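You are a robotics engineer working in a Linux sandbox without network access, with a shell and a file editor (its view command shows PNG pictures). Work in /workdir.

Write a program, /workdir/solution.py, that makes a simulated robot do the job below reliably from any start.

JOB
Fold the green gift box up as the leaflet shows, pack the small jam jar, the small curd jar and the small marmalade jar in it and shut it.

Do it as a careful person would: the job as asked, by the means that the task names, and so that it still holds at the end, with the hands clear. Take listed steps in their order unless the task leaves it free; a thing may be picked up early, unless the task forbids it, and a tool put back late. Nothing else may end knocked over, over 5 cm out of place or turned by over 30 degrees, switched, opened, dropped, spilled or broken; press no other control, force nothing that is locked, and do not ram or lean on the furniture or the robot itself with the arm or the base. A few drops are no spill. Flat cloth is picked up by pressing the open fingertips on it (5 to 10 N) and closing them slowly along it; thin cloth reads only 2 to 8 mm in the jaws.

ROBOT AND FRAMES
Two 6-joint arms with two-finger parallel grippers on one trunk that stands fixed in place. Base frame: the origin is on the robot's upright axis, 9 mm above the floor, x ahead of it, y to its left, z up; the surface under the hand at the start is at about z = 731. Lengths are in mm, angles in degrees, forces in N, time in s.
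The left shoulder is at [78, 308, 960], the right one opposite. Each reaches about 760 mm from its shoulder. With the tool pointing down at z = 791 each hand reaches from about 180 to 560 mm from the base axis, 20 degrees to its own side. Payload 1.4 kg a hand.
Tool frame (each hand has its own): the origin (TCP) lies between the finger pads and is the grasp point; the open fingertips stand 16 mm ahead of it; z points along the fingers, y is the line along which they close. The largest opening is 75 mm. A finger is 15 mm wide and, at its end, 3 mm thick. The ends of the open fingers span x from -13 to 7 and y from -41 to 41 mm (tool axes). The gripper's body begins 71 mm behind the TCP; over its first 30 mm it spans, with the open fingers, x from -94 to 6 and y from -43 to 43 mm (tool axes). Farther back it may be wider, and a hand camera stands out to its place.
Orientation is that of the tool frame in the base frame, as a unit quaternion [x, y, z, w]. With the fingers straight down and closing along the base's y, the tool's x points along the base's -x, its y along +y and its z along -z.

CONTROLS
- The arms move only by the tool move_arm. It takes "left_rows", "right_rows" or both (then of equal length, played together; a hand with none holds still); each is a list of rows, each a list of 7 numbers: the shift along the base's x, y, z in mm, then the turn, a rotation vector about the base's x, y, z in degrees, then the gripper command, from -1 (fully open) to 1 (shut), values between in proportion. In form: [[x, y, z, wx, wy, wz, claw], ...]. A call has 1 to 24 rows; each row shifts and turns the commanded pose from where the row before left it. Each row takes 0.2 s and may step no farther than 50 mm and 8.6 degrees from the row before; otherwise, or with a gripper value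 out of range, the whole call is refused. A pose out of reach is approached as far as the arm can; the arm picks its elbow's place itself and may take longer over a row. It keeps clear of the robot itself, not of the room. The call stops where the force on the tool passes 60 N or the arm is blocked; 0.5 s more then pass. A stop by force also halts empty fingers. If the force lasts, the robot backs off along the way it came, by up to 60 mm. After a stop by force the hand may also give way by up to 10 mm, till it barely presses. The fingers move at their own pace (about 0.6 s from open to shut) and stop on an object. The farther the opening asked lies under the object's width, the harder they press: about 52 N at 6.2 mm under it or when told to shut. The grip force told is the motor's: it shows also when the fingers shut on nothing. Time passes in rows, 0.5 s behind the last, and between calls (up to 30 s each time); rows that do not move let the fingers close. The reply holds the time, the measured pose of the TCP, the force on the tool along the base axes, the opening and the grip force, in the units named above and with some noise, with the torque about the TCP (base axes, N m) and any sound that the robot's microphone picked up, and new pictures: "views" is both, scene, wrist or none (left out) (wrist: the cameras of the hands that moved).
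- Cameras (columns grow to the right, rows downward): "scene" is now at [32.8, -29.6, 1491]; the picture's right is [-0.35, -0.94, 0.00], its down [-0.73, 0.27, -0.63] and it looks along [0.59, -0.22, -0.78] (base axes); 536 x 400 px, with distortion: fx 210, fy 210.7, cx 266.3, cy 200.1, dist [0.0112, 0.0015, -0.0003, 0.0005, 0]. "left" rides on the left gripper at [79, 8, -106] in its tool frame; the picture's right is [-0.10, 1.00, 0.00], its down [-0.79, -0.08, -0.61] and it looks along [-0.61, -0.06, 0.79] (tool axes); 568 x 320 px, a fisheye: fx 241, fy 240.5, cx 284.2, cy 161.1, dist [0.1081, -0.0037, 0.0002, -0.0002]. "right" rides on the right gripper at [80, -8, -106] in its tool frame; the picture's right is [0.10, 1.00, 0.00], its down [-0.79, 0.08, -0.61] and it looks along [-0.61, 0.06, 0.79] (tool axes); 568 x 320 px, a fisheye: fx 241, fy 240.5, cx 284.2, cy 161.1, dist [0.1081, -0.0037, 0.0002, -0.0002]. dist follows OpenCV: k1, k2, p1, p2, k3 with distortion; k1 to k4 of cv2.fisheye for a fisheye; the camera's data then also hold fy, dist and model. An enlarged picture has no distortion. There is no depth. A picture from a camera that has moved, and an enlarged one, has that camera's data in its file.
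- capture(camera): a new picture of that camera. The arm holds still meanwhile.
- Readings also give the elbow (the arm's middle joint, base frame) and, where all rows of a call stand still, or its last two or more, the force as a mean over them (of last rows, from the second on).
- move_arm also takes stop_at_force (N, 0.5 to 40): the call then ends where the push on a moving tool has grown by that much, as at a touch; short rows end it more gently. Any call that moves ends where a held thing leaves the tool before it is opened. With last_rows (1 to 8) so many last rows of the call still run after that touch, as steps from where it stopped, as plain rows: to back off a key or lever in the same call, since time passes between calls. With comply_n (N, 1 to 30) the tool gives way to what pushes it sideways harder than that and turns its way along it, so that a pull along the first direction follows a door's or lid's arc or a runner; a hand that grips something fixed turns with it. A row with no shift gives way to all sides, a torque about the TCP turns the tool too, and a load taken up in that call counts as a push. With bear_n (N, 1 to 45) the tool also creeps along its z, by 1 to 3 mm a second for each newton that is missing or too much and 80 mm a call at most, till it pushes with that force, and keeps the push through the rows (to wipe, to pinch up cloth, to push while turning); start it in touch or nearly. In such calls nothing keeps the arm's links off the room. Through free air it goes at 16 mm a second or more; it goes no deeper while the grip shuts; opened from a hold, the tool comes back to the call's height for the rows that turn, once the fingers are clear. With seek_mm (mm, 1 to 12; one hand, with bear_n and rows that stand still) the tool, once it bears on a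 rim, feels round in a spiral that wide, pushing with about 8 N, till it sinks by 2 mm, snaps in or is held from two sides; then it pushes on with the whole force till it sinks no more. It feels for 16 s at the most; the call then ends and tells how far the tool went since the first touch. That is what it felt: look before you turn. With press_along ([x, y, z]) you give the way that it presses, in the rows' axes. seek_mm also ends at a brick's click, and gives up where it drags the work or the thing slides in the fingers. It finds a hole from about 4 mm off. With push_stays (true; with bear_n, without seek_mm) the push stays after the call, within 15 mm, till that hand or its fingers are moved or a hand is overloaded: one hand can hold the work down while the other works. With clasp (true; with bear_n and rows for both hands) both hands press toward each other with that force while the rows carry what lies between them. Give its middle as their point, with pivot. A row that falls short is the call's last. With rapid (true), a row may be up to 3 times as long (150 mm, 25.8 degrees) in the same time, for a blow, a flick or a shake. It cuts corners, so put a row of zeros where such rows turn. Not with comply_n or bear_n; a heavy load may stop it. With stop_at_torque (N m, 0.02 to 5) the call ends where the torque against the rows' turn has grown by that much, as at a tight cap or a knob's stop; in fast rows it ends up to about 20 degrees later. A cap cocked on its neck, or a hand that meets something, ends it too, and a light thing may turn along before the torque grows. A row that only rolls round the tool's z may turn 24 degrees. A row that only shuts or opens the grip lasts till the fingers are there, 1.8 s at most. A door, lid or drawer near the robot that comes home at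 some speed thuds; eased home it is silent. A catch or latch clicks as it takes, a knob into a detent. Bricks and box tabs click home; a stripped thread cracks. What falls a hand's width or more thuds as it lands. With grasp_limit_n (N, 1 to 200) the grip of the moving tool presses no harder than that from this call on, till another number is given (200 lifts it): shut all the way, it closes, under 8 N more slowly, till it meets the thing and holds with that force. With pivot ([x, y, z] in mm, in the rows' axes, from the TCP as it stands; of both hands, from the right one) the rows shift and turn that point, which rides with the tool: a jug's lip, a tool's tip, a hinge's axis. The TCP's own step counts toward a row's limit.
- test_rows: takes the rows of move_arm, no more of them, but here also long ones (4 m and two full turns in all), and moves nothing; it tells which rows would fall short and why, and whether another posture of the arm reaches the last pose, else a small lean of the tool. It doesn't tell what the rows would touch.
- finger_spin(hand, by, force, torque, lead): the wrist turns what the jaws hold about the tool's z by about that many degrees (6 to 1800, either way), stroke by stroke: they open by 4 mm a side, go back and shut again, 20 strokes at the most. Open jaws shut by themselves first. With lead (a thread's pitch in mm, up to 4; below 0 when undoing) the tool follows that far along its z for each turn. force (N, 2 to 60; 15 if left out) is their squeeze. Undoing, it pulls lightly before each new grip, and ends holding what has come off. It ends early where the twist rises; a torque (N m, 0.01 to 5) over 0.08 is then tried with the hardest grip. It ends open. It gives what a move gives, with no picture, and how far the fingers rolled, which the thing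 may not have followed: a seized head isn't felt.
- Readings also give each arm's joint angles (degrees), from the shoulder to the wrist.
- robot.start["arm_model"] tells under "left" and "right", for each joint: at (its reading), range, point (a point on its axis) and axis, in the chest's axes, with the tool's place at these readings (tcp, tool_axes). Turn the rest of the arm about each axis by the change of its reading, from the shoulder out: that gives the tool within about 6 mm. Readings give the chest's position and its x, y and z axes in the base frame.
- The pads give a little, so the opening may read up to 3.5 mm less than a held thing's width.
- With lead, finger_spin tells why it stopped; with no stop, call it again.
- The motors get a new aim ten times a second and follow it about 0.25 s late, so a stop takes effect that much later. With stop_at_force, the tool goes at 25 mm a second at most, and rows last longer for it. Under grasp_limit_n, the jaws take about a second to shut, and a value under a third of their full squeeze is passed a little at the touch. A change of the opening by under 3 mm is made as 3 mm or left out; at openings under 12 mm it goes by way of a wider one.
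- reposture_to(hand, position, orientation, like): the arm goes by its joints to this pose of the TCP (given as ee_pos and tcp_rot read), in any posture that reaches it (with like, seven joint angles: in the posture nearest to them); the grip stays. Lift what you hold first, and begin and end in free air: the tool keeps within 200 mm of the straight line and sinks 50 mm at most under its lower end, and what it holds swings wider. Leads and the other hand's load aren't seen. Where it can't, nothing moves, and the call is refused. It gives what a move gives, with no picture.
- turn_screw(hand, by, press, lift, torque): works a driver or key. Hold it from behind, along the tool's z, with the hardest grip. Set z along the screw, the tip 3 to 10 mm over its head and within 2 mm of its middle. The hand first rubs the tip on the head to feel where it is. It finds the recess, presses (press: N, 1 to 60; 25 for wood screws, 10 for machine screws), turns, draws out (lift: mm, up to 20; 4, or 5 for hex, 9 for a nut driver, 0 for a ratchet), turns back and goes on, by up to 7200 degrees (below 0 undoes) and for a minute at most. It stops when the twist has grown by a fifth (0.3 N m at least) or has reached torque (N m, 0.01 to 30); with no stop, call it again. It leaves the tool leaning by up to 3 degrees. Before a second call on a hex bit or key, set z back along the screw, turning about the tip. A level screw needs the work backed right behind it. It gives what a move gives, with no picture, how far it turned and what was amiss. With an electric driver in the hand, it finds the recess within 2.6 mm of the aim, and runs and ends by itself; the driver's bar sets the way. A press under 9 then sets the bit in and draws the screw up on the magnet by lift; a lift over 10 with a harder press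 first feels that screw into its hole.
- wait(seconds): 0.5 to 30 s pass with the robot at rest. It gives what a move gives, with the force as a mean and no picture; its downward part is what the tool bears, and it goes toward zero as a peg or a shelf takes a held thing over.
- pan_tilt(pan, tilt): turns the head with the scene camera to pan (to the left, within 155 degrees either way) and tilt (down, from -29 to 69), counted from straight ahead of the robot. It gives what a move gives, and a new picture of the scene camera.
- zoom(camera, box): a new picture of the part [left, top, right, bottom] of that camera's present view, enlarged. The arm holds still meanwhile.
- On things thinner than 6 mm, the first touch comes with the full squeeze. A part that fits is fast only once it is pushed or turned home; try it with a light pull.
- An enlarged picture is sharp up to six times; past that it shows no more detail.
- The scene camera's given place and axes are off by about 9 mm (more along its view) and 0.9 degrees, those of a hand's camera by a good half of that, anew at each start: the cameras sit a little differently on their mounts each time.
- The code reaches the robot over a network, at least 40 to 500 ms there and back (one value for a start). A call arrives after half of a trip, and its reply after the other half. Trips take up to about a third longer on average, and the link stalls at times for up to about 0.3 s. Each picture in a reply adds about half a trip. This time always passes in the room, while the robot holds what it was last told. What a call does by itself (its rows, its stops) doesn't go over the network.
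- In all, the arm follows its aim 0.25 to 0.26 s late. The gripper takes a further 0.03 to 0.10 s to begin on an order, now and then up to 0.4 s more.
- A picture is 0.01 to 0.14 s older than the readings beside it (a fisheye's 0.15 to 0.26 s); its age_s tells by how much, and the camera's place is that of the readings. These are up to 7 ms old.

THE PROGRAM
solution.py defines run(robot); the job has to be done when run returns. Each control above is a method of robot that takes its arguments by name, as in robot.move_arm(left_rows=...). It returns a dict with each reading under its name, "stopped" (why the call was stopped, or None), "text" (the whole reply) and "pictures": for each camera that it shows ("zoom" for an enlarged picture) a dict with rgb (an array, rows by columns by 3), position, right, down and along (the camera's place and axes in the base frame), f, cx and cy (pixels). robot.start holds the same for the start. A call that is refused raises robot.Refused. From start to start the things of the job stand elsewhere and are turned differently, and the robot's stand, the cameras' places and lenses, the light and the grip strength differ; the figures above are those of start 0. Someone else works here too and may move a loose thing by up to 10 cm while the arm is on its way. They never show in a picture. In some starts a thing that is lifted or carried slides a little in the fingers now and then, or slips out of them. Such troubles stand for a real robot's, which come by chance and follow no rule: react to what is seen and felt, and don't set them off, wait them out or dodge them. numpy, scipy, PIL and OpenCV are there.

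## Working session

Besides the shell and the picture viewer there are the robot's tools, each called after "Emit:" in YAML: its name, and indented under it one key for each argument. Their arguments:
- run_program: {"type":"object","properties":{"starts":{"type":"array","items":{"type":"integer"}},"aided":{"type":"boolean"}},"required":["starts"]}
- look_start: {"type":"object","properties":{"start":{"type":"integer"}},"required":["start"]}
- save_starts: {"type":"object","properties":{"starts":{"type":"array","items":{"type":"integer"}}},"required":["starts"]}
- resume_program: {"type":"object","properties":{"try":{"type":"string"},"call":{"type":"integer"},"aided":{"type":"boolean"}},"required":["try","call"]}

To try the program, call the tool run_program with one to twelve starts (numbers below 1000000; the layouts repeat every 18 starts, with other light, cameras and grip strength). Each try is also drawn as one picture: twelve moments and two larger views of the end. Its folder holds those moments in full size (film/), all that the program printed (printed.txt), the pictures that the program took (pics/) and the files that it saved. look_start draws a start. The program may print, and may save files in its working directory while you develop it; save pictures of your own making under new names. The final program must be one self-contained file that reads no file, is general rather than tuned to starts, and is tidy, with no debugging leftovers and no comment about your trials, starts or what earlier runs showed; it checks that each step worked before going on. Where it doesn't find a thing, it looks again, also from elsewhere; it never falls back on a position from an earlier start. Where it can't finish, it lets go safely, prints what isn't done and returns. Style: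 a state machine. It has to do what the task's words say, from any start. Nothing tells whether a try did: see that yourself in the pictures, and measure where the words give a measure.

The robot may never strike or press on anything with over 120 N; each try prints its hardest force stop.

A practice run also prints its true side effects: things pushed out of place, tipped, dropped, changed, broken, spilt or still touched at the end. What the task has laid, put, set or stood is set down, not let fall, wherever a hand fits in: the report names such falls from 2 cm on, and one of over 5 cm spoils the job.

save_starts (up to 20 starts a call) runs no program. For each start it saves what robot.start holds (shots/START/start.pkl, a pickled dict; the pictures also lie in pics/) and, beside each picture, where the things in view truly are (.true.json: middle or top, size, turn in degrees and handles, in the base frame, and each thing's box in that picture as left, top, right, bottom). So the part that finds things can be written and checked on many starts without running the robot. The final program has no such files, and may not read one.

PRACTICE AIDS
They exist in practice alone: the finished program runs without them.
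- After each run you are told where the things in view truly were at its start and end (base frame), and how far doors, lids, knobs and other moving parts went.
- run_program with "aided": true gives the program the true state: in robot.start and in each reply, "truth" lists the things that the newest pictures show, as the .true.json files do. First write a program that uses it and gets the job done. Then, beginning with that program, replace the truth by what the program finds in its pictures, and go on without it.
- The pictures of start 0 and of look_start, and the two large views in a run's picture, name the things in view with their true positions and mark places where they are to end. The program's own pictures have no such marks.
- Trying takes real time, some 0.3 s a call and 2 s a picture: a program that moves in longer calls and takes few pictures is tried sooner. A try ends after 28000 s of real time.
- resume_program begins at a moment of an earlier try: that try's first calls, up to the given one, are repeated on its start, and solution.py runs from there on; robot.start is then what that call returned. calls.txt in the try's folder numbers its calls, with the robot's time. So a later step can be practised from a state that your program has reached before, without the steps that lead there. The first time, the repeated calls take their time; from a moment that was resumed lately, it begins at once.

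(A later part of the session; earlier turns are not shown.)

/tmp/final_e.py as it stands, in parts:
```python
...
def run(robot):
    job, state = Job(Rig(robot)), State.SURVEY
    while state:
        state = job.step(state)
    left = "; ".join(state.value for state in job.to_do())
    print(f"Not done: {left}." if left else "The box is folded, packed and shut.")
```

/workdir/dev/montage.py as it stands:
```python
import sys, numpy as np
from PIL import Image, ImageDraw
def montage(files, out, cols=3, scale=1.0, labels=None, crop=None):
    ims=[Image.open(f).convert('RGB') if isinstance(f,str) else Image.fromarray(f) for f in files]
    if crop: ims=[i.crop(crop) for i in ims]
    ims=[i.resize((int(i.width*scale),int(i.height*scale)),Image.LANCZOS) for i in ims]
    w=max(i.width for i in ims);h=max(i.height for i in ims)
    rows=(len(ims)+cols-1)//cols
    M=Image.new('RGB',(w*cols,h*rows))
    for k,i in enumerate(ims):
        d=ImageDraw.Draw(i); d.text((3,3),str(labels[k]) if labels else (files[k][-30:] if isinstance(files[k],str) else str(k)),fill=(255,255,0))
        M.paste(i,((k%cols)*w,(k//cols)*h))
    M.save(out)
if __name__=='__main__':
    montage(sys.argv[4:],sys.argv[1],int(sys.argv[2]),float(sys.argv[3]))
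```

Emit:
run_program:
  starts: [165,167,168,169,170,171,172,173,174,175,176,177]
  aided: false

```text
start 165: the program ran to its end; ended at 1210 s after 639 calls; force stops 0; side effects: none; picture: runs/196_start165/film.png
truly, at the start (base frame, mm): green gift box middle [482.0, 21.0, 738.0], turned -122.0 degrees; small jam jar middle [439.0, 210.0, 757.0], turned -19.0 degrees; green gift box inside top [485.0, 19.0, 740.0], turned -122.0 degrees; small curd jar middle [487.0, 298.0, 757.0], turned 15.0 degrees; small marmalade jar middle [463.0, -326.0, 757.0], turned -56.0 degrees; green gift box right front ear middle [353.0, -31.0, 738.0], turned to -0.0 degrees (shut 90.0, open 0.0); green gift box right inner wall middle [379.0, -144.0, 738.0], turned to -0.0 degrees (shut 90.0, open 0.0); green gift box right wall top middle [397.0, -115.0, 738.0], turned to -0.0 degrees (shut 90.0, open 0.0); green gift box right outer wall middle [416.0, -85.0, 738.0], turned to -0.0 degrees (shut 90.0, open 0.0); green gift box front wall middle [412.0, 65.0, 738.0], turned to 0.0 degrees (shut 90.0, open 0.0); green gift box right back ear middle [492.0, -118.0, 738.0], turned to 0.0 degrees (shut 90.0, open 0.0); green gift box back wall middle [552.0, -23.0, 738.0], turned to -0.0 degrees (shut 90.0, open 0.0); green gift box right lid wing middle [566.0, -155.0, 738.0], turned to 0.0 degrees (shut 90.0, open 0.0); green gift box left front ear middle [472.0, 160.0, 738.0], turned to -0.0 degrees (shut 90.0, open 0.0)
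truly, at the end (base frame, mm): green gift box middle [416.0, -6.0, 738.0], turned -93.0 degrees; small jam jar middle [421.0, 46.0, 760.0], turned -87.0 degrees; green gift box inside top [420.0, -6.0, 740.0], turned -93.0 degrees; small curd jar middle [405.0, -4.0, 760.0], turned -75.0 degrees; green gift box left wall top middle [421.0, 84.0, 801.0], turned to 87.7 degrees (shut 90.0, open 0.0); green gift box right wall top middle [412.0, -96.0, 801.0], turned to 93.0 degrees (shut 90.0, open 0.0); green gift box left front ear middle [392.0, 86.0, 768.0], turned to 89.4 degrees (shut 90.0, open 0.0); green gift box right front ear middle [383.0, -94.0, 768.0], turned to 89.4 degrees (shut 90.0, open 0.0); green gift box left outer wall middle [421.0, 88.0, 770.0], turned to 89.6 degrees (shut 90.0, open 0.0); green gift box right outer wall middle [412.0, -99.0, 770.0], turned to 89.6 degrees (shut 90.0, open 0.0); green gift box left inner wall middle [421.0, 80.0, 771.0], turned to 91.6 degrees (shut 90.0, open 0.0)
truly, parts that move: green gift box right front ear turns from 90 (shut) to 0 (open) degrees: -0 at the start, -54.7 to 171.6 on the way, 89.4 at the end; green gift box right inner wall turns from 90 (shut) to 0 (open) degrees: -0 at the start, -0 to 110.7 on the way, 86.4 at the end; green gift box right wall top turns from 90 (shut) to 0 (open) degrees: -0 at the start, -0 to 99 on the way, 93 at the end; green gift box right outer wall turns from 90 (shut) to 0 (open) degrees: -0 at the start, -0.5 to 90.4 on the way, 89.6 at the end; green gift box front wall turns from 90 (shut) to 0 (open) degrees: 0 at the start, 0 to 155.1 on the way, 89.2 at the end; green gift box right back ear turns from 90 (shut) to 0 (open) degrees: 0 at the start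, -72.2 to 169.7 on the way, 89.4 at the end; green gift box back wall turns from 90 (shut) to 0 (open) degrees: -0 at the start, -0 to 160.1 on the way, 91.2 at the end; green gift box right lid wing turns from 90 (shut) to 0 (open) degrees: 0 at the start, 0 to 145 on the way, 89 at the end
Trying to roll the right side wall in: the right outer panel stands at 19 degrees.
Trying to raise the side walls: the box doesn't look as it should.
Trying to pack the jars: the left hand holds no jar.
The box is folded, packed and shut.

start 167: the program ran to its end; ended at 1176 s after 637 calls; force stops 0; side effects: none; picture: runs/196_start167/film.png
truly, at the start (base frame, mm): green gift box middle [425.0, 128.0, 737.0], turned 39.0 degrees; small jam jar middle [357.0, 434.0, 755.0], turned 6.0 degrees; green gift box inside top [422.0, 131.0, 738.0], turned 39.0 degrees; small curd jar middle [539.0, 411.0, 755.0], turned 66.0 degrees; small marmalade jar middle [448.0, -106.0, 755.0], turned -112.0 degrees; green gift box left inner wall middle [274.0, 7.0, 737.0], turned to -0.0 degrees (shut 90.0, open 0.0); green gift box left wall top middle [300.0, 28.0, 737.0], turned to -0.0 degrees (shut 90.0, open 0.0); green gift box tuck flap middle [273.0, 317.0, 737.0], turned to -0.0 degrees (shut 90.0, open 0.0); green gift box left outer wall middle [327.0, 50.0, 737.0], turned to -0.0 degrees (shut 90.0, open 0.0); green gift box lid middle [321.0, 256.0, 737.0], turned to -0.0 degrees (shut 90.0, open 0.0); green gift box left front ear middle [388.0, -6.0, 737.0], turned to -0.0 degrees (shut 90.0, open 0.0); green gift box right lid wing middle [403.0, 322.0, 737.0], turned to 0.0 degrees (shut 90.0, open 0.0); green gift box left back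 ear middle [286.0, 121.0, 737.0], turned to 0.0 degrees (shut 90.0, open 0.0); green gift box back wall middle [372.0, 193.0, 737.0], turned to -0.0 degrees (shut 90.0, open 0.0); green gift box left lid wing middle [240.0, 190.0, 737.0], turned to 0.0 degrees (shut 90.0, open 0.0); green gift box right back ear middle [461.0, 262.0, 737.0], turned to 0.0 degrees (shut 90.0, open 0.0)
truly, at the end (base frame, mm): green gift box middle [396.0, -3.0, 737.0], turned -94.0 degrees; small jam jar middle [410.0, 51.0, 758.0], turned -111.0 degrees; green gift box inside top [400.0, -3.0, 738.0], turned -94.0 degrees; small curd jar middle [392.0, 1.0, 758.0], turned -40.0 degrees; small marmalade jar middle [401.0, -55.0, 758.0], turned -54.0 degrees; green gift box right wall top middle [389.0, -93.0, 800.0], turned to 92.5 degrees (shut 90.0, open 0.0); green gift box right front ear middle [360.0, -90.0, 767.0], turned to 89.4 degrees (shut 90.0, open 0.0); green gift box right outer wall middle [389.0, -96.0, 769.0], turned to 89.6 degrees (shut 90.0, open 0.0); green gift box right inner wall middle [390.0, -89.0, 769.0], turned to 86.9 degrees (shut 90.0, open 0.0); green gift box right lid wing middle [391.0, -85.0, 774.0], turned to 89.0 degrees (shut 90.0, open 0.0); green gift box left wall top middle [402.0, 87.0, 800.0], turned to 93.8 degrees (shut 90.0, open 0.0); green gift box left front ear middle [373.0, 89.0, 767.0], turned to 89.4 degrees (shut 90.0, open 0.0)
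truly, parts that move: green gift box left inner wall turns from 90 (shut) to 0 (open) degrees: -0 at the start, -0 to 110 on the way, 85.6 at the end; green gift box left wall top turns from 90 (shut) to 0 (open) degrees: -0 at the start, -0 to 93.8 on the way, 93.8 at the end; green gift box tuck flap turns from 90 (shut) to 0 (open) degrees: -0 at the start, -0 to 126.7 on the way, 88.1 at the end; green gift box left outer wall turns from 90 (shut) to 0 (open) degrees: -0 at the start, -0 to 90.4 on the way, 89.6 at the end; green gift box lid turns from 90 (shut) to 0 (open) degrees: -0 at the start, -59.4 to 91.5 on the way, 91.5 at the end; green gift box left front ear turns from 90 (shut) to 0 (open) degrees: -0 at the start, -77.5 to 172 on the way, 89.4 at the end; green gift box right lid wing turns from 90 (shut) to 0 (open) degrees: 0 at the start, 0 to 145.8 on the way, 89 at the end; green gift box left back ear turns from 90 (shut) to 0 (open) degrees: 0 at the start, -41.8 to 156.7 on the way, 89.5 at the end
The box is folded, packed and shut.

start 168: the program ran to its end; ended at 1125 s after 553 calls; force stops 0; side effects: none; picture: runs/196_start168/film.png
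truly, at the start (base frame, mm): green gift box middle [460.0, -132.0, 741.0], turned -88.0 degrees; small jam jar middle [658.0, 65.0, 760.0], turned -49.0 degrees; green gift box inside top [464.0, -132.0, 743.0], turned -88.0 degrees; small curd jar middle [429.0, 149.0, 760.0], turned -6.0 degrees; small marmalade jar middle [346.0, -348.0, 760.0], turned -61.0 degrees; green gift box right front ear middle [382.0, -248.0, 741.0], turned to -0.0 degrees (shut 90.0, open 0.0); green gift box front wall middle [377.0, -136.0, 741.0], turned to 0.0 degrees (shut 90.0, open 0.0); green gift box right outer wall middle [464.0, -257.0, 741.0], turned to -0.0 degrees (shut 90.0, open 0.0); green gift box right wall top middle [466.0, -292.0, 741.0], turned to -0.0 degrees (shut 90.0, open 0.0); green gift box right inner wall middle [467.0, -326.0, 741.0], turned to -0.0 degrees (shut 90.0, open 0.0); green gift box left front ear middle [374.0, -23.0, 741.0], turned to -0.0 degrees (shut 90.0, open 0.0); green gift box right back ear middle [545.0, -242.0, 741.0], turned to 0.0 degrees (shut 90.0, open 0.0); green gift box back wall middle [543.0, -129.0, 741.0], turned to -0.0 degrees (shut 90.0, open 0.0); green gift box left outer wall middle [455.0, -8.0, 741.0], turned to -0.0 degrees (shut 90.0, open 0.0); green gift box left wall top middle [453.0, 27.0, 741.0], turned to -0.0 degrees (shut 90.0, open 0.0); green gift box left back ear middle [537.0, -17.0, 741.0], turned to 0.0 degrees (shut 90.0, open 0.0)
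truly, at the end (base frame, mm): green gift box middle [410.0, 5.0, 741.0], turned -91.0 degrees; small jam jar middle [415.0, 55.0, 763.0], turned -116.0 degrees; green gift box inside top [414.0, 5.0, 743.0], turned -91.0 degrees; small curd jar middle [402.0, 6.0, 763.0], turned -73.0 degrees; green gift box left wall top middle [412.0, 95.0, 804.0], turned to 92.7 degrees (shut 90.0, open 0.0); green gift box right wall top middle [409.0, -86.0, 804.0], turned to 93.4 degrees (shut 90.0, open 0.0); green gift box left front ear middle [382.0, 95.0, 772.0], turned to 89.5 degrees (shut 90.0, open 0.0); green gift box right front ear middle [379.0, -85.0, 772.0], turned to 89.5 degrees (shut 90.0, open 0.0); green gift box left outer wall middle [412.0, 98.0, 773.0], turned to 89.6 degrees (shut 90.0, open 0.0); green gift box right outer wall middle [408.0, -89.0, 773.0], turned to 89.6 degrees (shut 90.0, open 0.0); green gift box left inner wall middle [412.0, 91.0, 773.0], turned to 86.7 degrees (shut 90.0, open 0.0); green gift box right inner wall middle [409.0, -82.0, 773.0], turned to 85.9 degrees (shut 90.0, open 0.0); green gift box left lid wing middle [413.0, 87.0, 779.0], turned to 89.0 degrees (shut 90.0, open 0.0); green gift box right lid wing middle [410.0, -78.0, 779.0], turned to 89.0 degrees (shut 90.0, open 0.0)
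truly, parts that move: green gift box right front ear turns from 90 (shut) to 0 (open) degrees: -0 at the start, -57.4 to 172 on the way, 89.5 at the end; green gift box front wall turns from 90 (shut) to 0 (open) degrees: 0 at the start, 0 to 156 on the way, 89.2 at the end; green gift box right outer wall turns from 90 (shut) to 0 (open) degrees: -0 at the start, -0.1 to 90.5 on the way, 89.6 at the end; green gift box right wall top turns from 90 (shut) to 0 (open) degrees: -0 at the start, -0.1 to 96.6 on the way, 93.4 at the end; green gift box right inner wall turns from 90 (shut) to 0 (open) degrees: -0 at the start, -0 to 109.3 on the way, 85.9 at the end; green gift box left front ear turns from 90 (shut) to 0 (open) degrees: -0 at the start, -57.4 to 171.9 on the way, 89.5 at the end; green gift box right back ear turns from 90 (shut) to 0 (open) degrees: 0 at the start, -51.7 to 169.1 on the way, 89.5 at the end; green gift box back wall turns from 90 (shut) to 0 (open) degrees: -0 at the start, -0.2 to 154.2 on the way, 91.2 at the end
Trying to slide the blank within reach: a finger has lost its corner.
The box is folded, packed and shut.

start 169: the program ran to its end; ended at 1142 s after 626 calls; force stops 0; side effects: none; picture: runs/196_start169/film.png
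truly, at the start (base frame, mm): green gift box middle [508.0, 75.0, 745.0], turned 138.0 degrees; small jam jar middle [387.0, 382.0, 764.0], turned -139.0 degrees; green gift box inside top [505.0, 72.0, 747.0], turned 138.0 degrees; small curd jar middle [610.0, 376.0, 764.0], turned -162.0 degrees; small marmalade jar middle [662.0, -124.0, 764.0], turned -164.0 degrees; green gift box right lid wing middle [320.0, 22.0, 745.0], turned to 0.0 degrees (shut 90.0, open 0.0); green gift box tuck flap middle [347.0, -106.0, 745.0], turned to -0.0 degrees (shut 90.0, open 0.0); green gift box lid middle [398.0, -48.0, 745.0], turned to -0.0 degrees (shut 90.0, open 0.0); green gift box right back ear middle [369.0, 89.0, 745.0], turned to 0.0 degrees (shut 90.0, open 0.0); green gift box back wall middle [452.0, 13.0, 745.0], turned to -0.0 degrees (shut 90.0, open 0.0); green gift box left lid wing middle [477.0, -117.0, 745.0], turned to 0.0 degrees (shut 90.0, open 0.0); green gift box right outer wall middle [414.0, 158.0, 745.0], turned to -0.0 degrees (shut 90.0, open 0.0); green gift box right wall top middle [388.0, 182.0, 745.0], turned to -0.0 degrees (shut 90.0, open 0.0); green gift box right inner wall middle [363.0, 204.0, 745.0], turned to -0.0 degrees (shut 90.0, open 0.0); green gift box left back ear middle [537.0, -61.0, 745.0], turned to 0.0 degrees (shut 90.0, open 0.0); green gift box right front ear middle [478.0, 211.0, 745.0], turned to -0.0 degrees (shut 90.0, open 0.0)
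truly, at the end (base frame, mm): green gift box middle [423.0, 5.0, 745.0], turned -92.0 degrees; small jam jar middle [436.0, 57.0, 767.0], turned 116.0 degrees; small curd jar middle [417.0, 6.0, 767.0], turned 98.0 degrees; green gift box left wall top middle [426.0, 96.0, 808.0], turned to 92.6 degrees (shut 90.0, open 0.0); green gift box left front ear middle [397.0, 97.0, 776.0], turned to 89.4 degrees (shut 90.0, open 0.0); green gift box left outer wall middle [426.0, 99.0, 777.0], turned to 89.6 degrees (shut 90.0, open 0.0); green gift box right wall top middle [419.0, -85.0, 808.0], turned to 93.8 degrees (shut 90.0, open 0.0); green gift box left inner wall middle [426.0, 92.0, 777.0], turned to 86.7 degrees (shut 90.0, open 0.0); green gift box left lid wing middle [427.0, 88.0, 783.0], turned to 89.0 degrees (shut 90.0, open 0.0); green gift box right front ear middle [390.0, -83.0, 776.0], turned to 89.4 degrees (shut 90.0, open 0.0)
truly, parts that move: green gift box right lid wing turns from 90 (shut) to 0 (open) degrees: 0 at the start, 0 to 146.8 on the way, 89 at the end; green gift box tuck flap turns from 90 (shut) to 0 (open) degrees: -0 at the start, -0 to 133 on the way, 88.1 at the end; green gift box lid turns from 90 (shut) to 0 (open) degrees: -0 at the start, -65.4 to 91.5 on the way, 91.5 at the end; green gift box right back ear turns from 90 (shut) to 0 (open) degrees: 0 at the start, -62.3 to 172 on the way, 89.5 at the end; green gift box back wall turns from 90 (shut) to 0 (open) degrees: -0 at the start, -0.1 to 157.6 on the way, 91.2 at the end; green gift box left lid wing turns from 90 (shut) to 0 (open) degrees: 0 at the start, -6.3 to 145 on the way, 89 at the end; green gift box right outer wall turns from 90 (shut) to 0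 (open) degrees: -0 at the start, -0.7 to 90.4 on the way, 89.6 at the end; green gift box right wall top turns from 90 (shut) to 0 (open) degrees: -0 at the start, -0.1 to 95.9 on the way, 93.8 at the end
Trying to slide the blank within reach: a finger has lost its corner.
Trying to slide the blank within reach: a finger has lost its corner.
The box is folded, packed and shut.

start 170: the program ran to its end; ended at 1262 s after 590 calls; force stops 0; side effects: none; picture: runs/196_start170/film.png
truly, at the start (base frame, mm): green gift box middle [406.0, -49.0, 736.0], turned -120.0 degrees; small jam jar middle [627.0, 232.0, 754.0], turned -98.0 degrees; green gift box inside top [409.0, -51.0, 737.0], turned -120.0 degrees; small curd jar middle [550.0, 155.0, 754.0], turned 148.0 degrees; small marmalade jar middle [455.0, -306.0, 754.0], turned -94.0 degrees; green gift box right back ear middle [421.0, -187.0, 736.0], turned to 0.0 degrees (shut 90.0, open 0.0); green gift box right wall top middle [327.0, -187.0, 736.0], turned to -0.0 degrees (shut 90.0, open 0.0); green gift box right outer wall middle [344.0, -157.0, 736.0], turned to -0.0 degrees (shut 90.0, open 0.0); green gift box right inner wall middle [310.0, -217.0, 736.0], turned to -0.0 degrees (shut 90.0, open 0.0); green gift box right lid wing middle [497.0, -221.0, 736.0], turned to 0.0 degrees (shut 90.0, open 0.0); green gift box right front ear middle [279.0, -106.0, 736.0], turned to -0.0 degrees (shut 90.0, open 0.0); green gift box back wall middle [478.0, -90.0, 736.0], turned to -0.0 degrees (shut 90.0, open 0.0); green gift box lid middle [549.0, -130.0, 736.0], turned to -0.0 degrees (shut 90.0, open 0.0); green gift box front wall middle [334.0, -8.0, 736.0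], turned to 0.0 degrees (shut 90.0, open 0.0); green gift box tuck flap middle [616.0, -169.0, 736.0], turned to -0.0 degrees (shut 90.0, open 0.0); green gift box left back ear middle [533.0, 9.0, 736.0], turned to 0.0 degrees (shut 90.0, open 0.0)
truly, at the end (base frame, mm): green gift box middle [427.0, 4.0, 736.0], turned -91.0 degrees; small jam jar middle [420.0, 4.0, 757.0], turned 178.0 degrees; small curd jar middle [434.0, 58.0, 757.0], turned 76.0 degrees; green gift box left wall top middle [429.0, 95.0, 799.0], turned to 92.7 degrees (shut 90.0, open 0.0); green gift box right wall top middle [425.0, -86.0, 799.0], turned to 92.9 degrees (shut 90.0, open 0.0); green gift box left front ear middle [400.0, 95.0, 766.0], turned to 89.4 degrees (shut 90.0, open 0.0); green gift box right front ear middle [396.0, -85.0, 766.0], turned to 89.4 degrees (shut 90.0, open 0.0); green gift box left outer wall middle [429.0, 98.0, 767.0], turned to 89.6 degrees (shut 90.0, open 0.0); green gift box right outer wall middle [425.0, -89.0, 767.0], turned to 89.6 degrees (shut 90.0, open 0.0); green gift box left inner wall middle [429.0, 91.0, 768.0], turned to 86.6 degrees (shut 90.0, open 0.0); green gift box left lid wing middle [430.0, 87.0, 773.0], turned to 89.0 degrees (shut 90.0, open 0.0)
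truly, parts that move: green gift box right back ear turns from 90 (shut) to 0 (open) degrees: 0 at the start, -51.7 to 168.1 on the way, 89.5 at the end; green gift box right wall top turns from 90 (shut) to 0 (open) degrees: -0 at the start, -0 to 95 on the way, 92.9 at the end; green gift box right outer wall turns from 90 (shut) to 0 (open) degrees: -0 at the start, -0.2 to 90.4 on the way, 89.6 at the end; green gift box right inner wall turns from 90 (shut) to 0 (open) degrees: -0 at the start, -0 to 110.9 on the way, 86.5 at the end; green gift box right lid wing turns from 90 (shut) to 0 (open) degrees: 0 at the start, 0 to 144.7 on the way, 89 at the end; green gift box right front ear turns from 90 (shut) to 0 (open) degrees: -0 at the start, -48.7 to 172 on the way, 89.4 at the end; green gift box back wall turns from 90 (shut) to 0 (open) degrees: -0 at the start, -0.1 to 154.2 on the way, 91.2 at the end; green gift box lid turns from 90 (shut) to 0 (open) degrees: -0 at the start, -63.7 to 91.5 on the way, 91.5 at the end
Trying to roll the right side wall in: the right outer panel stands at 19 degrees.
Trying to raise the side walls: the box doesn't look as it should.
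The box is folded, packed and shut.

start 171: the program ran to its end; ended at 1177 s after 540 calls; force stops 0; side effects: none; picture: runs/196_start171/film.png
truly, at the start (base frame, mm): green gift box middle [476.0, -100.0, 748.0], turned -149.0 degrees; small jam jar middle [593.0, 214.0, 766.0], turned -138.0 degrees; green gift box inside top [478.0, -104.0, 749.0], turned -149.0 degrees; small curd jar middle [416.0, 123.0, 766.0], turned -156.0 degrees; small marmalade jar middle [462.0, -362.0, 766.0], turned 13.0 degrees; green gift box right inner wall middle [310.0, -200.0, 748.0], turned to -0.0 degrees (shut 90.0, open 0.0); green gift box right wall top middle [339.0, -183.0, 748.0], turned to -0.0 degrees (shut 90.0, open 0.0); green gift box right outer wall middle [369.0, -165.0, 748.0], turned to -0.0 degrees (shut 90.0, open 0.0); green gift box right front ear middle [337.0, -88.0, 748.0], turned to -0.0 degrees (shut 90.0, open 0.0); green gift box right back ear middle [421.0, -228.0, 748.0], turned to 0.0 degrees (shut 90.0, open 0.0); green gift box front wall middle [433.0, -29.0, 748.0], turned to 0.0 degrees (shut 90.0, open 0.0); green gift box right lid wing middle [471.0, -295.0, 748.0], turned to 0.0 degrees (shut 90.0, open 0.0); green gift box back wall middle [519.0, -171.0, 748.0], turned to -0.0 degrees (shut 90.0, open 0.0); green gift box lid middle [561.0, -241.0, 748.0], turned to -0.0 degrees (shut 90.0, open 0.0); green gift box left front ear middle [530.0, 28.0, 748.0], turned to -0.0 degrees (shut 90.0, open 0.0); green gift box left outer wall middle [583.0, -36.0, 748.0], turned to -0.0 degrees (shut 90.0, open 0.0)
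truly, at the end (base frame, mm): green gift box middle [381.0, -15.0, 748.0], turned -98.0 degrees; green gift box right wall top middle [368.0, -104.0, 811.0], turned to 94.7 degrees (shut 90.0, open 0.0); green gift box right front ear middle [339.0, -100.0, 778.0], turned to 89.4 degrees (shut 90.0, open 0.0); green gift box right outer wall middle [368.0, -108.0, 780.0], turned to 89.6 degrees (shut 90.0, open 0.0); green gift box right inner wall middle [369.0, -101.0, 780.0], turned to 84.7 degrees (shut 90.0, open 0.0); green gift box right lid wing middle [371.0, -97.0, 786.0], turned to 89.0 degrees (shut 90.0, open 0.0); green gift box left wall top middle [393.0, 74.0, 811.0], turned to 93.7 degrees (shut 90.0, open 0.0); green gift box left front ear middle [364.0, 78.0, 778.0], turned to 89.4 degrees (shut 90.0, open 0.0); green gift box left outer wall middle [393.0, 78.0, 780.0], turned to 89.6 degrees (shut 90.0, open 0.0)
truly, parts that move: green gift box right inner wall turns from 90 (shut) to 0 (open) degrees: -0 at the start, -0 to 109.9 on the way, 84.7 at the end; green gift box right wall top turns from 90 (shut) to 0 (open) degrees: -0 at the start, -0 to 99 on the way, 94.7 at the end; green gift box right outer wall turns from 90 (shut) to 0 (open) degrees: -0 at the start, -0 to 90.4 on the way, 89.6 at the end; green gift box right front ear turns from 90 (shut) to 0 (open) degrees: -0 at the start, -77.4 to 172 on the way, 89.4 at the end; green gift box right back ear turns from 90 (shut) to 0 (open) degrees: 0 at the start, -77.9 to 171.4 on the way, 89.4 at the end; green gift box front wall turns from 90 (shut) to 0 (open) degrees: 0 at the start, 0 to 161.1 on the way, 89.3 at the end; green gift box right lid wing turns from 90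 (shut) to 0 (open) degrees: 0 at the start, 0 to 143.9 on the way, 89 at the end; green gift box back wall turns from 90 (shut) to 0 (open) degrees: -0 at the start, -0 to 161.3 on the way, 91.1 at the end
Trying to pack the jars: the jar has gone.
Trying to see that the lid stays shut: the lid panel stands at 74 degrees.
The box is folded, packed and shut.

start 172: the program ran to its end; ended at 1099 s after 577 calls; force stops 0; side effects: none; picture: runs/196_start172/film.png
truly, at the start (base frame, mm): green gift box middle [378.0, 13.0, 750.0], turned -66.0 degrees; small jam jar middle [547.0, 221.0, 768.0], turned -179.0 degrees; green gift box inside top [381.0, 14.0, 751.0], turned -66.0 degrees; small curd jar middle [448.0, 307.0, 768.0], turned 30.0 degrees; small marmalade jar middle [609.0, -188.0, 768.0], turned 60.0 degrees; green gift box front wall middle [302.0, -22.0, 750.0], turned to 0.0 degrees (shut 90.0, open 0.0); green gift box right front ear middle [350.0, -124.0, 750.0], turned to -0.0 degrees (shut 90.0, open 0.0); green gift box left front ear middle [257.0, 81.0, 750.0], turned to -0.0 degrees (shut 90.0, open 0.0); green gift box right outer wall middle [429.0, -101.0, 750.0], turned to -0.0 degrees (shut 90.0, open 0.0); green gift box left outer wall middle [326.0, 126.0, 750.0], turned to -0.0 degrees (shut 90.0, open 0.0); green gift box right wall top middle [444.0, -133.0, 750.0], turned to -0.0 degrees (shut 90.0, open 0.0); green gift box back wall middle [454.0, 47.0, 750.0], turned to -0.0 degrees (shut 90.0, open 0.0); green gift box left wall top middle [312.0, 158.0, 750.0], turned to -0.0 degrees (shut 90.0, open 0.0); green gift box right inner wall middle [458.0, -164.0, 750.0], turned to -0.0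 degrees (shut 90.0, open 0.0); green gift box right back ear middle [498.0, -56.0, 750.0], turned to 0.0 degrees (shut 90.0, open 0.0); green gift box left inner wall middle [298.0, 189.0, 750.0], turned to -0.0 degrees (shut 90.0, open 0.0)
truly, at the end (base frame, mm): green gift box middle [399.0, -8.0, 750.0], turned -91.0 degrees; small jam jar middle [393.0, -8.0, 771.0], turned 93.0 degrees; green gift box inside top [403.0, -8.0, 751.0], turned -91.0 degrees; small curd jar middle [409.0, 44.0, 771.0], turned -58.0 degrees; green gift box right wall top middle [397.0, -98.0, 812.0], turned to 94.3 degrees (shut 90.0, open 0.0); green gift box right front ear middle [367.0, -98.0, 780.0], turned to 89.4 degrees (shut 90.0, open 0.0); green gift box left wall top middle [401.0, 82.0, 812.0], turned to 94.0 degrees (shut 90.0, open 0.0); green gift box right outer wall middle [397.0, -102.0, 781.0], turned to 89.6 degrees (shut 90.0, open 0.0); green gift box left front ear middle [372.0, 82.0, 780.0], turned to 89.4 degrees (shut 90.0, open 0.0); green gift box right inner wall middle [397.0, -95.0, 781.0], turned to 85.1 degrees (shut 90.0, open 0.0); green gift box right lid wing middle [398.0, -91.0, 787.0], turned to 89.0 degrees (shut 90.0, open 0.0); green gift box left outer wall middle [401.0, 85.0, 781.0], turned to 89.6 degrees (shut 90.0, open 0.0)
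truly, parts that move: green gift box front wall turns from 90 (shut) to 0 (open) degrees: 0 at the start, 0 to 161 on the way, 89.2 at the end; green gift box right front ear turns from 90 (shut) to 0 (open) degrees: -0 at the start, -76.8 to 172 on the way, 89.4 at the end; green gift box left front ear turns from 90 (shut) to 0 (open) degrees: -0 at the start, -76.8 to 171.9 on the way, 89.4 at the end; green gift box right outer wall turns from 90 (shut) to 0 (open) degrees: -0 at the start, -0 to 90.4 on the way, 89.6 at the end; green gift box left outer wall turns from 90 (shut) to 0 (open) degrees: -0 at the start, -0 to 90.4 on the way, 89.6 at the end; green gift box right wall top turns from 90 (shut) to 0 (open) degrees: -0 at the start, -0 to 98.3 on the way, 94.3 at the end; green gift box back wall turns from 90 (shut) to 0 (open) degrees: -0 at the start, -0.1 to 161.1 on the way, 91.2 at the end; green gift box left wall top turns from 90 (shut) to 0 (open) degrees: -0 at the start, -0 to 94.2 on the way, 94 at the end
Trying to stand the jars aside: the left hand holds no jar.
The box is folded, packed and shut.

start 173: the program ran to its end; ended at 1076 s after 526 calls; force stops 0; side effects: none; picture: runs/196_start173/film.png
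truly, at the start (base frame, mm): green gift box middle [405.0, 220.0, 733.0], turned 92.0 degrees; small jam jar middle [177.0, 507.0, 751.0], turned -39.0 degrees; green gift box inside top [401.0, 220.0, 734.0], turned 92.0 degrees; small curd jar middle [273.0, 519.0, 751.0], turned 24.0 degrees; small marmalade jar middle [306.0, 60.0, 751.0], turned -60.0 degrees; green gift box left lid wing middle [244.0, 110.0, 733.0], turned to 0.0 degrees (shut 90.0, open 0.0); green gift box left back ear middle [327.0, 105.0, 733.0], turned to 0.0 degrees (shut 90.0, open 0.0); green gift box left inner wall middle [411.0, 26.0, 733.0], turned to -0.0 degrees (shut 90.0, open 0.0); green gift box left wall top middle [410.0, 60.0, 733.0], turned to -0.0 degrees (shut 90.0, open 0.0); green gift box left outer wall middle [409.0, 95.0, 733.0], turned to -0.0 degrees (shut 90.0, open 0.0); green gift box right lid wing middle [238.0, 320.0, 733.0], turned to 0.0 degrees (shut 90.0, open 0.0); green gift box right back ear middle [321.0, 330.0, 733.0], turned to 0.0 degrees (shut 90.0, open 0.0); green gift box lid middle [241.0, 215.0, 733.0], turned to -0.0 degrees (shut 90.0, open 0.0); green gift box back wall middle [322.0, 218.0, 733.0], turned to -0.0 degrees (shut 90.0, open 0.0); green gift box right wall top middle [401.0, 380.0, 733.0], turned to -0.0 degrees (shut 90.0, open 0.0); green gift box right inner wall middle [400.0, 414.0, 733.0], turned to -0.0 degrees (shut 90.0, open 0.0)
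truly, at the end (base frame, mm): green gift box middle [395.0, -14.0, 733.0], turned -100.0 degrees; green gift box right wall top middle [379.0, -103.0, 796.0], turned to 94.3 degrees (shut 90.0, open 0.0); green gift box right outer wall middle [379.0, -107.0, 765.0], turned to 89.6 degrees (shut 90.0, open 0.0); green gift box right front ear middle [351.0, -98.0, 763.0], turned to 89.4 degrees (shut 90.0, open 0.0); green gift box right inner wall middle [380.0, -99.0, 765.0], turned to 85.0 degrees (shut 90.0, open 0.0); green gift box right lid wing middle [382.0, -96.0, 771.0], turned to 89.0 degrees (shut 90.0, open 0.0); green gift box left wall top middle [410.0, 75.0, 796.0], turned to 94.4 degrees (shut 90.0, open 0.0); green gift box left front ear middle [381.0, 79.0, 763.0], turned to 89.4 degrees (shut 90.0, open 0.0)
truly, parts that move: green gift box left lid wing turns from 90 (shut) to 0 (open) degrees: 0 at the start, -6.2 to 144.5 on the way, 89 at the end; green gift box left back ear turns from 90 (shut) to 0 (open) degrees: 0 at the start, -43.3 to 159.2 on the way, 89.5 at the end; green gift box left inner wall turns from 90 (shut) to 0 (open) degrees: -0 at the start, -0 to 100.3 on the way, 84.9 at the end; green gift box left wall top turns from 90 (shut) to 0 (open) degrees: -0 at the start, -0 to 98.1 on the way, 94.4 at the end; green gift box left outer wall turns from 90 (shut) to 0 (open) degrees: -0 at the start, -0 to 90.4 on the way, 89.6 at the end; green gift box right lid wing turns from 90 (shut) to 0 (open) degrees: 0 at the start, 0 to 148.4 on the way, 89 at the end; green gift box right back ear turns from 90 (shut) to 0 (open) degrees: 0 at the start, -43.3 to 171.8 on the way, 89.5 at the end; green gift box lid turns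 from 90 (shut) to 0 (open) degrees: -0 at the start, -59.9 to 91.5 on the way, 91.5 at the end
The box is folded, packed and shut.

start 174: the program ran to its end; ended at 1026 s after 522 calls; force stops 0; side effects: none; picture: runs/196_start174/film.png
truly, at the start (base frame, mm): green gift box middle [408.0, 139.0, 745.0], turned -102.0 degrees; small jam jar middle [386.0, 398.0, 763.0], turned 126.0 degrees; green gift box inside top [412.0, 138.0, 746.0], turned -102.0 degrees; small curd jar middle [572.0, 314.0, 763.0], turned 104.0 degrees; small marmalade jar middle [629.0, -123.0, 763.0], turned 110.0 degrees; green gift box right front ear middle [304.0, 46.0, 745.0], turned to -0.0 degrees (shut 90.0, open 0.0); green gift box right wall top middle [374.0, -18.0, 745.0], turned to -0.0 degrees (shut 90.0, open 0.0); green gift box right inner wall middle [367.0, -51.0, 745.0], turned to -0.0 degrees (shut 90.0, open 0.0); green gift box right outer wall middle [381.0, 16.0, 745.0], turned to -0.0 degrees (shut 90.0, open 0.0); green gift box front wall middle [327.0, 156.0, 745.0], turned to 0.0 degrees (shut 90.0, open 0.0); green gift box right back ear middle [464.0, 11.0, 745.0], turned to 0.0 degrees (shut 90.0, open 0.0); green gift box left front ear middle [352.0, 266.0, 745.0], turned to -0.0 degrees (shut 90.0, open 0.0); green gift box back wall middle [489.0, 121.0, 745.0], turned to -0.0 degrees (shut 90.0, open 0.0); green gift box left outer wall middle [434.0, 261.0, 745.0], turned to -0.0 degrees (shut 90.0, open 0.0); green gift box left wall top middle [441.0, 295.0, 745.0], turned to -0.0 degrees (shut 90.0, open 0.0); green gift box left inner wall middle [448.0, 328.0, 745.0], turned to -0.0 degrees (shut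 90.0, open 0.0)
truly, at the end (base frame, mm): green gift box middle [404.0, -11.0, 745.0], turned -94.0 degrees; small jam jar middle [414.0, 44.0, 766.0], turned 15.0 degrees; green gift box inside top [408.0, -12.0, 746.0], turned -94.0 degrees; small curd jar middle [396.0, -10.0, 766.0], turned 8.0 degrees; green gift box right wall top middle [398.0, -101.0, 808.0], turned to 93.6 degrees (shut 90.0, open 0.0); green gift box right front ear middle [368.0, -99.0, 775.0], turned to 89.4 degrees (shut 90.0, open 0.0); green gift box right outer wall middle [397.0, -105.0, 776.0], turned to 89.6 degrees (shut 90.0, open 0.0); green gift box right inner wall middle [398.0, -98.0, 777.0], turned to 85.8 degrees (shut 90.0, open 0.0); green gift box right lid wing middle [400.0, -94.0, 782.0], turned to 89.0 degrees (shut 90.0, open 0.0); green gift box left wall top middle [410.0, 79.0, 808.0], turned to 93.1 degrees (shut 90.0, open 0.0); green gift box left front ear middle [381.0, 80.0, 775.0], turned to 89.4 degrees (shut 90.0, open 0.0); green gift box left outer wall middle [410.0, 82.0, 776.0], turned to 89.6 degrees (shut 90.0, open 0.0)
truly, parts that move: green gift box right front ear turns from 90 (shut) to 0 (open) degrees: -0 at the start, -78.2 to 172 on the way, 89.4 at the end; green gift box right wall top turns from 90 (shut) to 0 (open) degrees: -0 at the start, -0 to 96.1 on the way, 93.6 at the end; green gift box right inner wall turns from 90 (shut) to 0 (open) degrees: -0 at the start, -0 to 111.1 on the way, 85.8 at the end; green gift box right outer wall turns from 90 (shut) to 0 (open) degrees: -0 at the start, -0 to 90.4 on the way, 89.6 at the end; green gift box front wall turns from 90 (shut) to 0 (open) degrees: 0 at the start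, 0 to 161.4 on the way, 89.2 at the end; green gift box right back ear turns from 90 (shut) to 0 (open) degrees: 0 at the start, -75.3 to 171.8 on the way, 89.5 at the end; green gift box left front ear turns from 90 (shut) to 0 (open) degrees: -0 at the start, -78.2 to 172 on the way, 89.4 at the end; green gift box back wall turns from 90 (shut) to 0 (open) degrees: -0 at the start, -0 to 160.8 on the way, 91.2 at the end
The box is folded, packed and shut.

start 175: the program ran to its end; ended at 1056 s after 486 calls; force stops 0; side effects: none; picture: runs/196_start175/film.png
truly, at the start (base frame, mm): green gift box middle [363.0, 27.0, 743.0], turned -177.0 degrees; small jam jar middle [570.0, 295.0, 762.0], turned 24.0 degrees; green gift box inside top [363.0, 23.0, 745.0], turned -177.0 degrees; small curd jar middle [475.0, 206.0, 762.0], turned -15.0 degrees; small marmalade jar middle [351.0, -322.0, 762.0], turned -1.0 degrees; green gift box lid middle [371.0, -137.0, 743.0], turned to -0.0 degrees (shut 90.0, open 0.0); green gift box right lid wing middle [266.0, -142.0, 743.0], turned to 0.0 degrees (shut 90.0, open 0.0); green gift box back wall middle [367.0, -56.0, 743.0], turned to -0.0 degrees (shut 90.0, open 0.0); green gift box right back ear middle [254.0, -60.0, 743.0], turned to 0.0 degrees (shut 90.0, open 0.0); green gift box tuck flap middle [374.0, -215.0, 743.0], turned to -0.0 degrees (shut 90.0, open 0.0); green gift box right outer wall middle [238.0, 21.0, 743.0], turned to -0.0 degrees (shut 90.0, open 0.0); green gift box left lid wing middle [476.0, -132.0, 743.0], turned to 0.0 degrees (shut 90.0, open 0.0); green gift box left back ear middle [479.0, -49.0, 743.0], turned to 0.0 degrees (shut 90.0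, open 0.0); green gift box right wall top middle [203.0, 20.0, 743.0], turned to -0.0 degrees (shut 90.0, open 0.0); green gift box right inner wall middle [169.0, 18.0, 743.0], turned to -0.0 degrees (shut 90.0, open 0.0); green gift box left outer wall middle [488.0, 33.0, 743.0], turned to -0.0 degrees (shut 90.0, open 0.0)
truly, at the end (base frame, mm): green gift box middle [380.0, 9.0, 743.0], turned -92.0 degrees; small jam jar middle [375.0, 11.0, 765.0], turned -66.0 degrees; green gift box inside top [384.0, 9.0, 745.0], turned -92.0 degrees; small curd jar middle [387.0, 64.0, 765.0], turned -94.0 degrees; green gift box left wall top middle [382.0, 99.0, 806.0], turned to 92.7 degrees (shut 90.0, open 0.0); green gift box left front ear middle [353.0, 100.0, 774.0], turned to 89.4 degrees (shut 90.0, open 0.0); green gift box left outer wall middle [383.0, 103.0, 775.0], turned to 89.6 degrees (shut 90.0, open 0.0); green gift box left inner wall middle [382.0, 96.0, 775.0], turned to 86.7 degrees (shut 90.0, open 0.0); green gift box left lid wing middle [384.0, 91.0, 781.0], turned to 89.0 degrees (shut 90.0, open 0.0); green gift box right wall top middle [377.0, -81.0, 806.0], turned to 93.3 degrees (shut 90.0, open 0.0); green gift box right front ear middle [348.0, -80.0, 774.0], turned to 89.4 degrees (shut 90.0, open 0.0); green gift box right outer wall middle [377.0, -84.0, 775.0], turned to 89.6 degrees (shut 90.0, open 0.0); green gift box right inner wall middle [378.0, -77.0, 775.0], turned to 86.1 degrees (shut 90.0, open 0.0)
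truly, parts that move: green gift box lid turns from 90 (shut) to 0 (open) degrees: -0 at the start, -62 to 91.5 on the way, 91.5 at the end; green gift box right lid wing turns from 90 (shut) to 0 (open) degrees: 0 at the start, 0 to 146.6 on the way, 89 at the end; green gift box back wall turns from 90 (shut) to 0 (open) degrees: -0 at the start, -0 to 153.3 on the way, 91.2 at the end; green gift box right back ear turns from 90 (shut) to 0 (open) degrees: 0 at the start, -48.9 to 171.5 on the way, 89.5 at the end; green gift box tuck flap turns from 90 (shut) to 0 (open) degrees: -0 at the start, -0 to 131.5 on the way, 88.1 at the end; green gift box right outer wall turns from 90 (shut) to 0 (open) degrees: -0 at the start, -0 to 90.4 on the way, 89.6 at the end; green gift box left lid wing turns from 90 (shut) to 0 (open) degrees: 0 at the start, -5.1 to 145.3 on the way, 89 at the end; green gift box left back ear turns from 90 (shut) to 0 (open) degrees: 0 at the start, -48.9 to 156.8 on the way, 89.5 at the end
The box is folded, packed and shut.

start 176: the program ran to its end; ended at 1159 s after 532 calls; force stops 0; side effects: none; picture: runs/196_start176/film.png
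truly, at the start (base frame, mm): green gift box middle [444.0, 165.0, 741.0], turned -86.0 degrees; small jam jar middle [482.0, 490.0, 760.0], turned 6.0 degrees; green gift box inside top [448.0, 165.0, 743.0], turned -86.0 degrees; small curd jar middle [364.0, 499.0, 760.0], turned 153.0 degrees; small marmalade jar middle [537.0, -152.0, 760.0], turned 155.0 degrees; green gift box right front ear middle [370.0, 47.0, 741.0], turned to -0.0 degrees (shut 90.0, open 0.0); green gift box front wall middle [361.0, 159.0, 741.0], turned to 0.0 degrees (shut 90.0, open 0.0); green gift box right outer wall middle [452.0, 40.0, 741.0], turned to -0.0 degrees (shut 90.0, open 0.0); green gift box right wall top middle [454.0, 5.0, 741.0], turned to -0.0 degrees (shut 90.0, open 0.0); green gift box right inner wall middle [456.0, -29.0, 741.0], turned to -0.0 degrees (shut 90.0, open 0.0); green gift box left front ear middle [355.0, 272.0, 741.0], turned to -0.0 degrees (shut 90.0, open 0.0); green gift box right back ear middle [532.0, 57.0, 741.0], turned to 0.0 degrees (shut 90.0, open 0.0); green gift box back wall middle [527.0, 170.0, 741.0], turned to -0.0 degrees (shut 90.0, open 0.0); green gift box left outer wall middle [435.0, 289.0, 741.0], turned to -0.0 degrees (shut 90.0, open 0.0); green gift box left wall top middle [433.0, 324.0, 741.0], turned to -0.0 degrees (shut 90.0, open 0.0); green gift box left inner wall middle [431.0, 358.0, 741.0], turned to -0.0 degrees (shut 90.0, open 0.0)
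truly, at the end (base frame, mm): green gift box middle [399.0, 6.0, 741.0], turned -92.0 degrees; small jam jar middle [392.0, 5.0, 763.0], turned -105.0 degrees; green gift box inside top [403.0, 6.0, 743.0], turned -92.0 degrees; small curd jar middle [407.0, 58.0, 763.0], turned 29.0 degrees; green gift box left wall top middle [403.0, 96.0, 804.0], turned to 93.4 degrees (shut 90.0, open 0.0); green gift box right wall top middle [396.0, -84.0, 804.0], turned to 94.1 degrees (shut 90.0, open 0.0); green gift box left front ear middle [373.0, 97.0, 772.0], turned to 89.4 degrees (shut 90.0, open 0.0); green gift box right front ear middle [367.0, -83.0, 772.0], turned to 89.4 degrees (shut 90.0, open 0.0); green gift box left outer wall middle [403.0, 99.0, 773.0], turned to 89.6 degrees (shut 90.0, open 0.0); green gift box right outer wall middle [396.0, -88.0, 773.0], turned to 89.6 degrees (shut 90.0, open 0.0); green gift box left inner wall middle [402.0, 92.0, 773.0], turned to 86.0 degrees (shut 90.0, open 0.0); green gift box left lid wing middle [404.0, 88.0, 779.0], turned to 89.0 degrees (shut 90.0, open 0.0); green gift box right inner wall middle [396.0, -81.0, 773.0], turned to 85.2 degrees (shut 90.0, open 0.0); green gift box right lid wing middle [398.0, -77.0, 779.0], turned to 89.0 degrees (shut 90.0, open 0.0)
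truly, parts that move: green gift box right front ear turns from 90 (shut) to 0 (open) degrees: -0 at the start, -75.3 to 172 on the way, 89.4 at the end; green gift box front wall turns from 90 (shut) to 0 (open) degrees: 0 at the start, 0 to 160.7 on the way, 89.2 at the end; green gift box right outer wall turns from 90 (shut) to 0 (open) degrees: -0 at the start, -0.2 to 90.4 on the way, 89.6 at the end; green gift box right wall top turns from 90 (shut) to 0 (open) degrees: -0 at the start, -0 to 98.8 on the way, 94.1 at the end; green gift box right inner wall turns from 90 (shut) to 0 (open) degrees: -0 at the start, -0 to 106.9 on the way, 85.2 at the end; green gift box left front ear turns from 90 (shut) to 0 (open) degrees: -0 at the start, -75.3 to 172 on the way, 89.4 at the end; green gift box right back ear turns from 90 (shut) to 0 (open) degrees: 0 at the start, -73.5 to 170 on the way, 89.4 at the end; green gift box back wall turns from 90 (shut) to 0 (open) degrees: -0 at the start, -0 to 160.5 on the way, 91.2 at the end
Trying to pack the jars: the left hand holds no jar.
The box is folded, packed and shut.

start 177: the program ran to its end; ended at 1055 s after 470 calls; force stops 0; side effects: none; picture: runs/196_start177/film.png
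truly, at the start (base frame, mm): green gift box middle [447.0, 20.0, 744.0], turned -137.0 degrees; small jam jar middle [277.0, 358.0, 763.0], turned 53.0 degrees; green gift box inside top [450.0, 17.0, 746.0], turned -137.0 degrees; small curd jar middle [466.0, 349.0, 763.0], turned 54.0 degrees; small marmalade jar middle [543.0, -266.0, 763.0], turned -79.0 degrees; green gift box right inner wall middle [305.0, -112.0, 744.0], turned to -0.0 degrees (shut 90.0, open 0.0); green gift box right front ear middle [309.0, 4.0, 744.0], turned to -0.0 degrees (shut 90.0, open 0.0); green gift box right wall top middle [330.0, -88.0, 744.0], turned to -0.0 degrees (shut 90.0, open 0.0); green gift box right outer wall middle [356.0, -65.0, 744.0], turned to -0.0 degrees (shut 90.0, open 0.0); green gift box right back ear middle [420.0, -116.0, 744.0], turned to 0.0 degrees (shut 90.0, open 0.0); green gift box front wall middle [391.0, 81.0, 744.0], turned to 0.0 degrees (shut 90.0, open 0.0); green gift box left front ear middle [474.0, 156.0, 744.0], turned to -0.0 degrees (shut 90.0, open 0.0); green gift box back wall middle [504.0, -41.0, 744.0], turned to -0.0 degrees (shut 90.0, open 0.0); green gift box right lid wing middle [482.0, -172.0, 744.0], turned to 0.0 degrees (shut 90.0, open 0.0); green gift box left outer wall middle [539.0, 105.0, 744.0], turned to -0.0 degrees (shut 90.0, open 0.0); green gift box lid middle [559.0, -101.0, 744.0], turned to -0.0 degrees (shut 90.0, open 0.0)
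truly, at the end (base frame, mm): green gift box middle [392.0, 1.0, 744.0], turned -91.0 degrees; small jam jar middle [383.0, 3.0, 766.0], turned -53.0 degrees; green gift box inside top [396.0, 1.0, 746.0], turned -91.0 degrees; small curd jar middle [394.0, 54.0, 766.0], turned -43.0 degrees; green gift box left wall top middle [394.0, 91.0, 807.0], turned to 94.0 degrees (shut 90.0, open 0.0); green gift box right wall top middle [390.0, -89.0, 807.0], turned to 93.4 degrees (shut 90.0, open 0.0); green gift box left front ear middle [365.0, 92.0, 774.0], turned to 89.4 degrees (shut 90.0, open 0.0); green gift box right front ear middle [361.0, -89.0, 774.0], turned to 89.4 degrees (shut 90.0, open 0.0); green gift box left outer wall middle [394.0, 94.0, 776.0], turned to 89.6 degrees (shut 90.0, open 0.0); green gift box right outer wall middle [390.0, -93.0, 776.0], turned to 89.6 degrees (shut 90.0, open 0.0); green gift box left inner wall middle [394.0, 87.0, 776.0], turned to 85.3 degrees (shut 90.0, open 0.0); green gift box left lid wing middle [395.0, 83.0, 782.0], turned to 89.0 degrees (shut 90.0, open 0.0); green gift box right inner wall middle [390.0, -85.0, 776.0], turned to 86.0 degrees (shut 90.0, open 0.0); green gift box right lid wing middle [392.0, -81.0, 782.0], turned to 89.0 degrees (shut 90.0, open 0.0)
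truly, parts that move: green gift box right inner wall turns from 90 (shut) to 0 (open) degrees: -0 at the start, -0 to 113.6 on the way, 86 at the end; green gift box right front ear turns from 90 (shut) to 0 (open) degrees: -0 at the start, -77.5 to 172 on the way, 89.4 at the end; green gift box right wall top turns from 90 (shut) to 0 (open) degrees: -0 at the start, -0 to 95.9 on the way, 93.4 at the end; green gift box right outer wall turns from 90 (shut) to 0 (open) degrees: -0 at the start, -0 to 90.4 on the way, 89.6 at the end; green gift box right back ear turns from 90 (shut) to 0 (open) degrees: 0 at the start, -77.8 to 171.8 on the way, 89.5 at the end; green gift box front wall turns from 90 (shut) to 0 (open) degrees: 0 at the start, 0 to 161.2 on the way, 89.2 at the end; green gift box left front ear turns from 90 (shut) to 0 (open) degrees: -0 at the start, -77.5 to 172 on the way, 89.4 at the end; green gift box back wall turns from 90 (shut) to 0 (open) degrees: -0 at the start, -0.1 to 161.3 on the way, 91.2 at the end
The box is folded, packed and shut.
```

```bash
cd /workdir && python3 - <<'E'
import glob,subprocess
last,jars=[],[]
for d in sorted(glob.glob('runs/196_start*')):
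    z=sorted(glob.glob(d+'/pics/*zoom.png'))
    n=[int(f.split('/')[-1].split('_')[0]) for f in z]
    last.append(z[-1])
    k=max(i for i in range(len(n)-1) if n[i+1]-n[i]>60)
    jars.append(z[k])
subprocess.run(['python3','dev/montage.py','/tmp/m1.png','4','0.6',*last])
subprocess.run(['python3','dev/montage.py','/tmp/m2.png','4','0.6',*jars])
E
cmp solution.py /tmp/final_e.py && echo "solution.py is the tested build"; grep -n "open(\|pickle\|truth\|start [0-9]\|trial run\|debug" solution.py
```

```text
solution.py is the tested build
```

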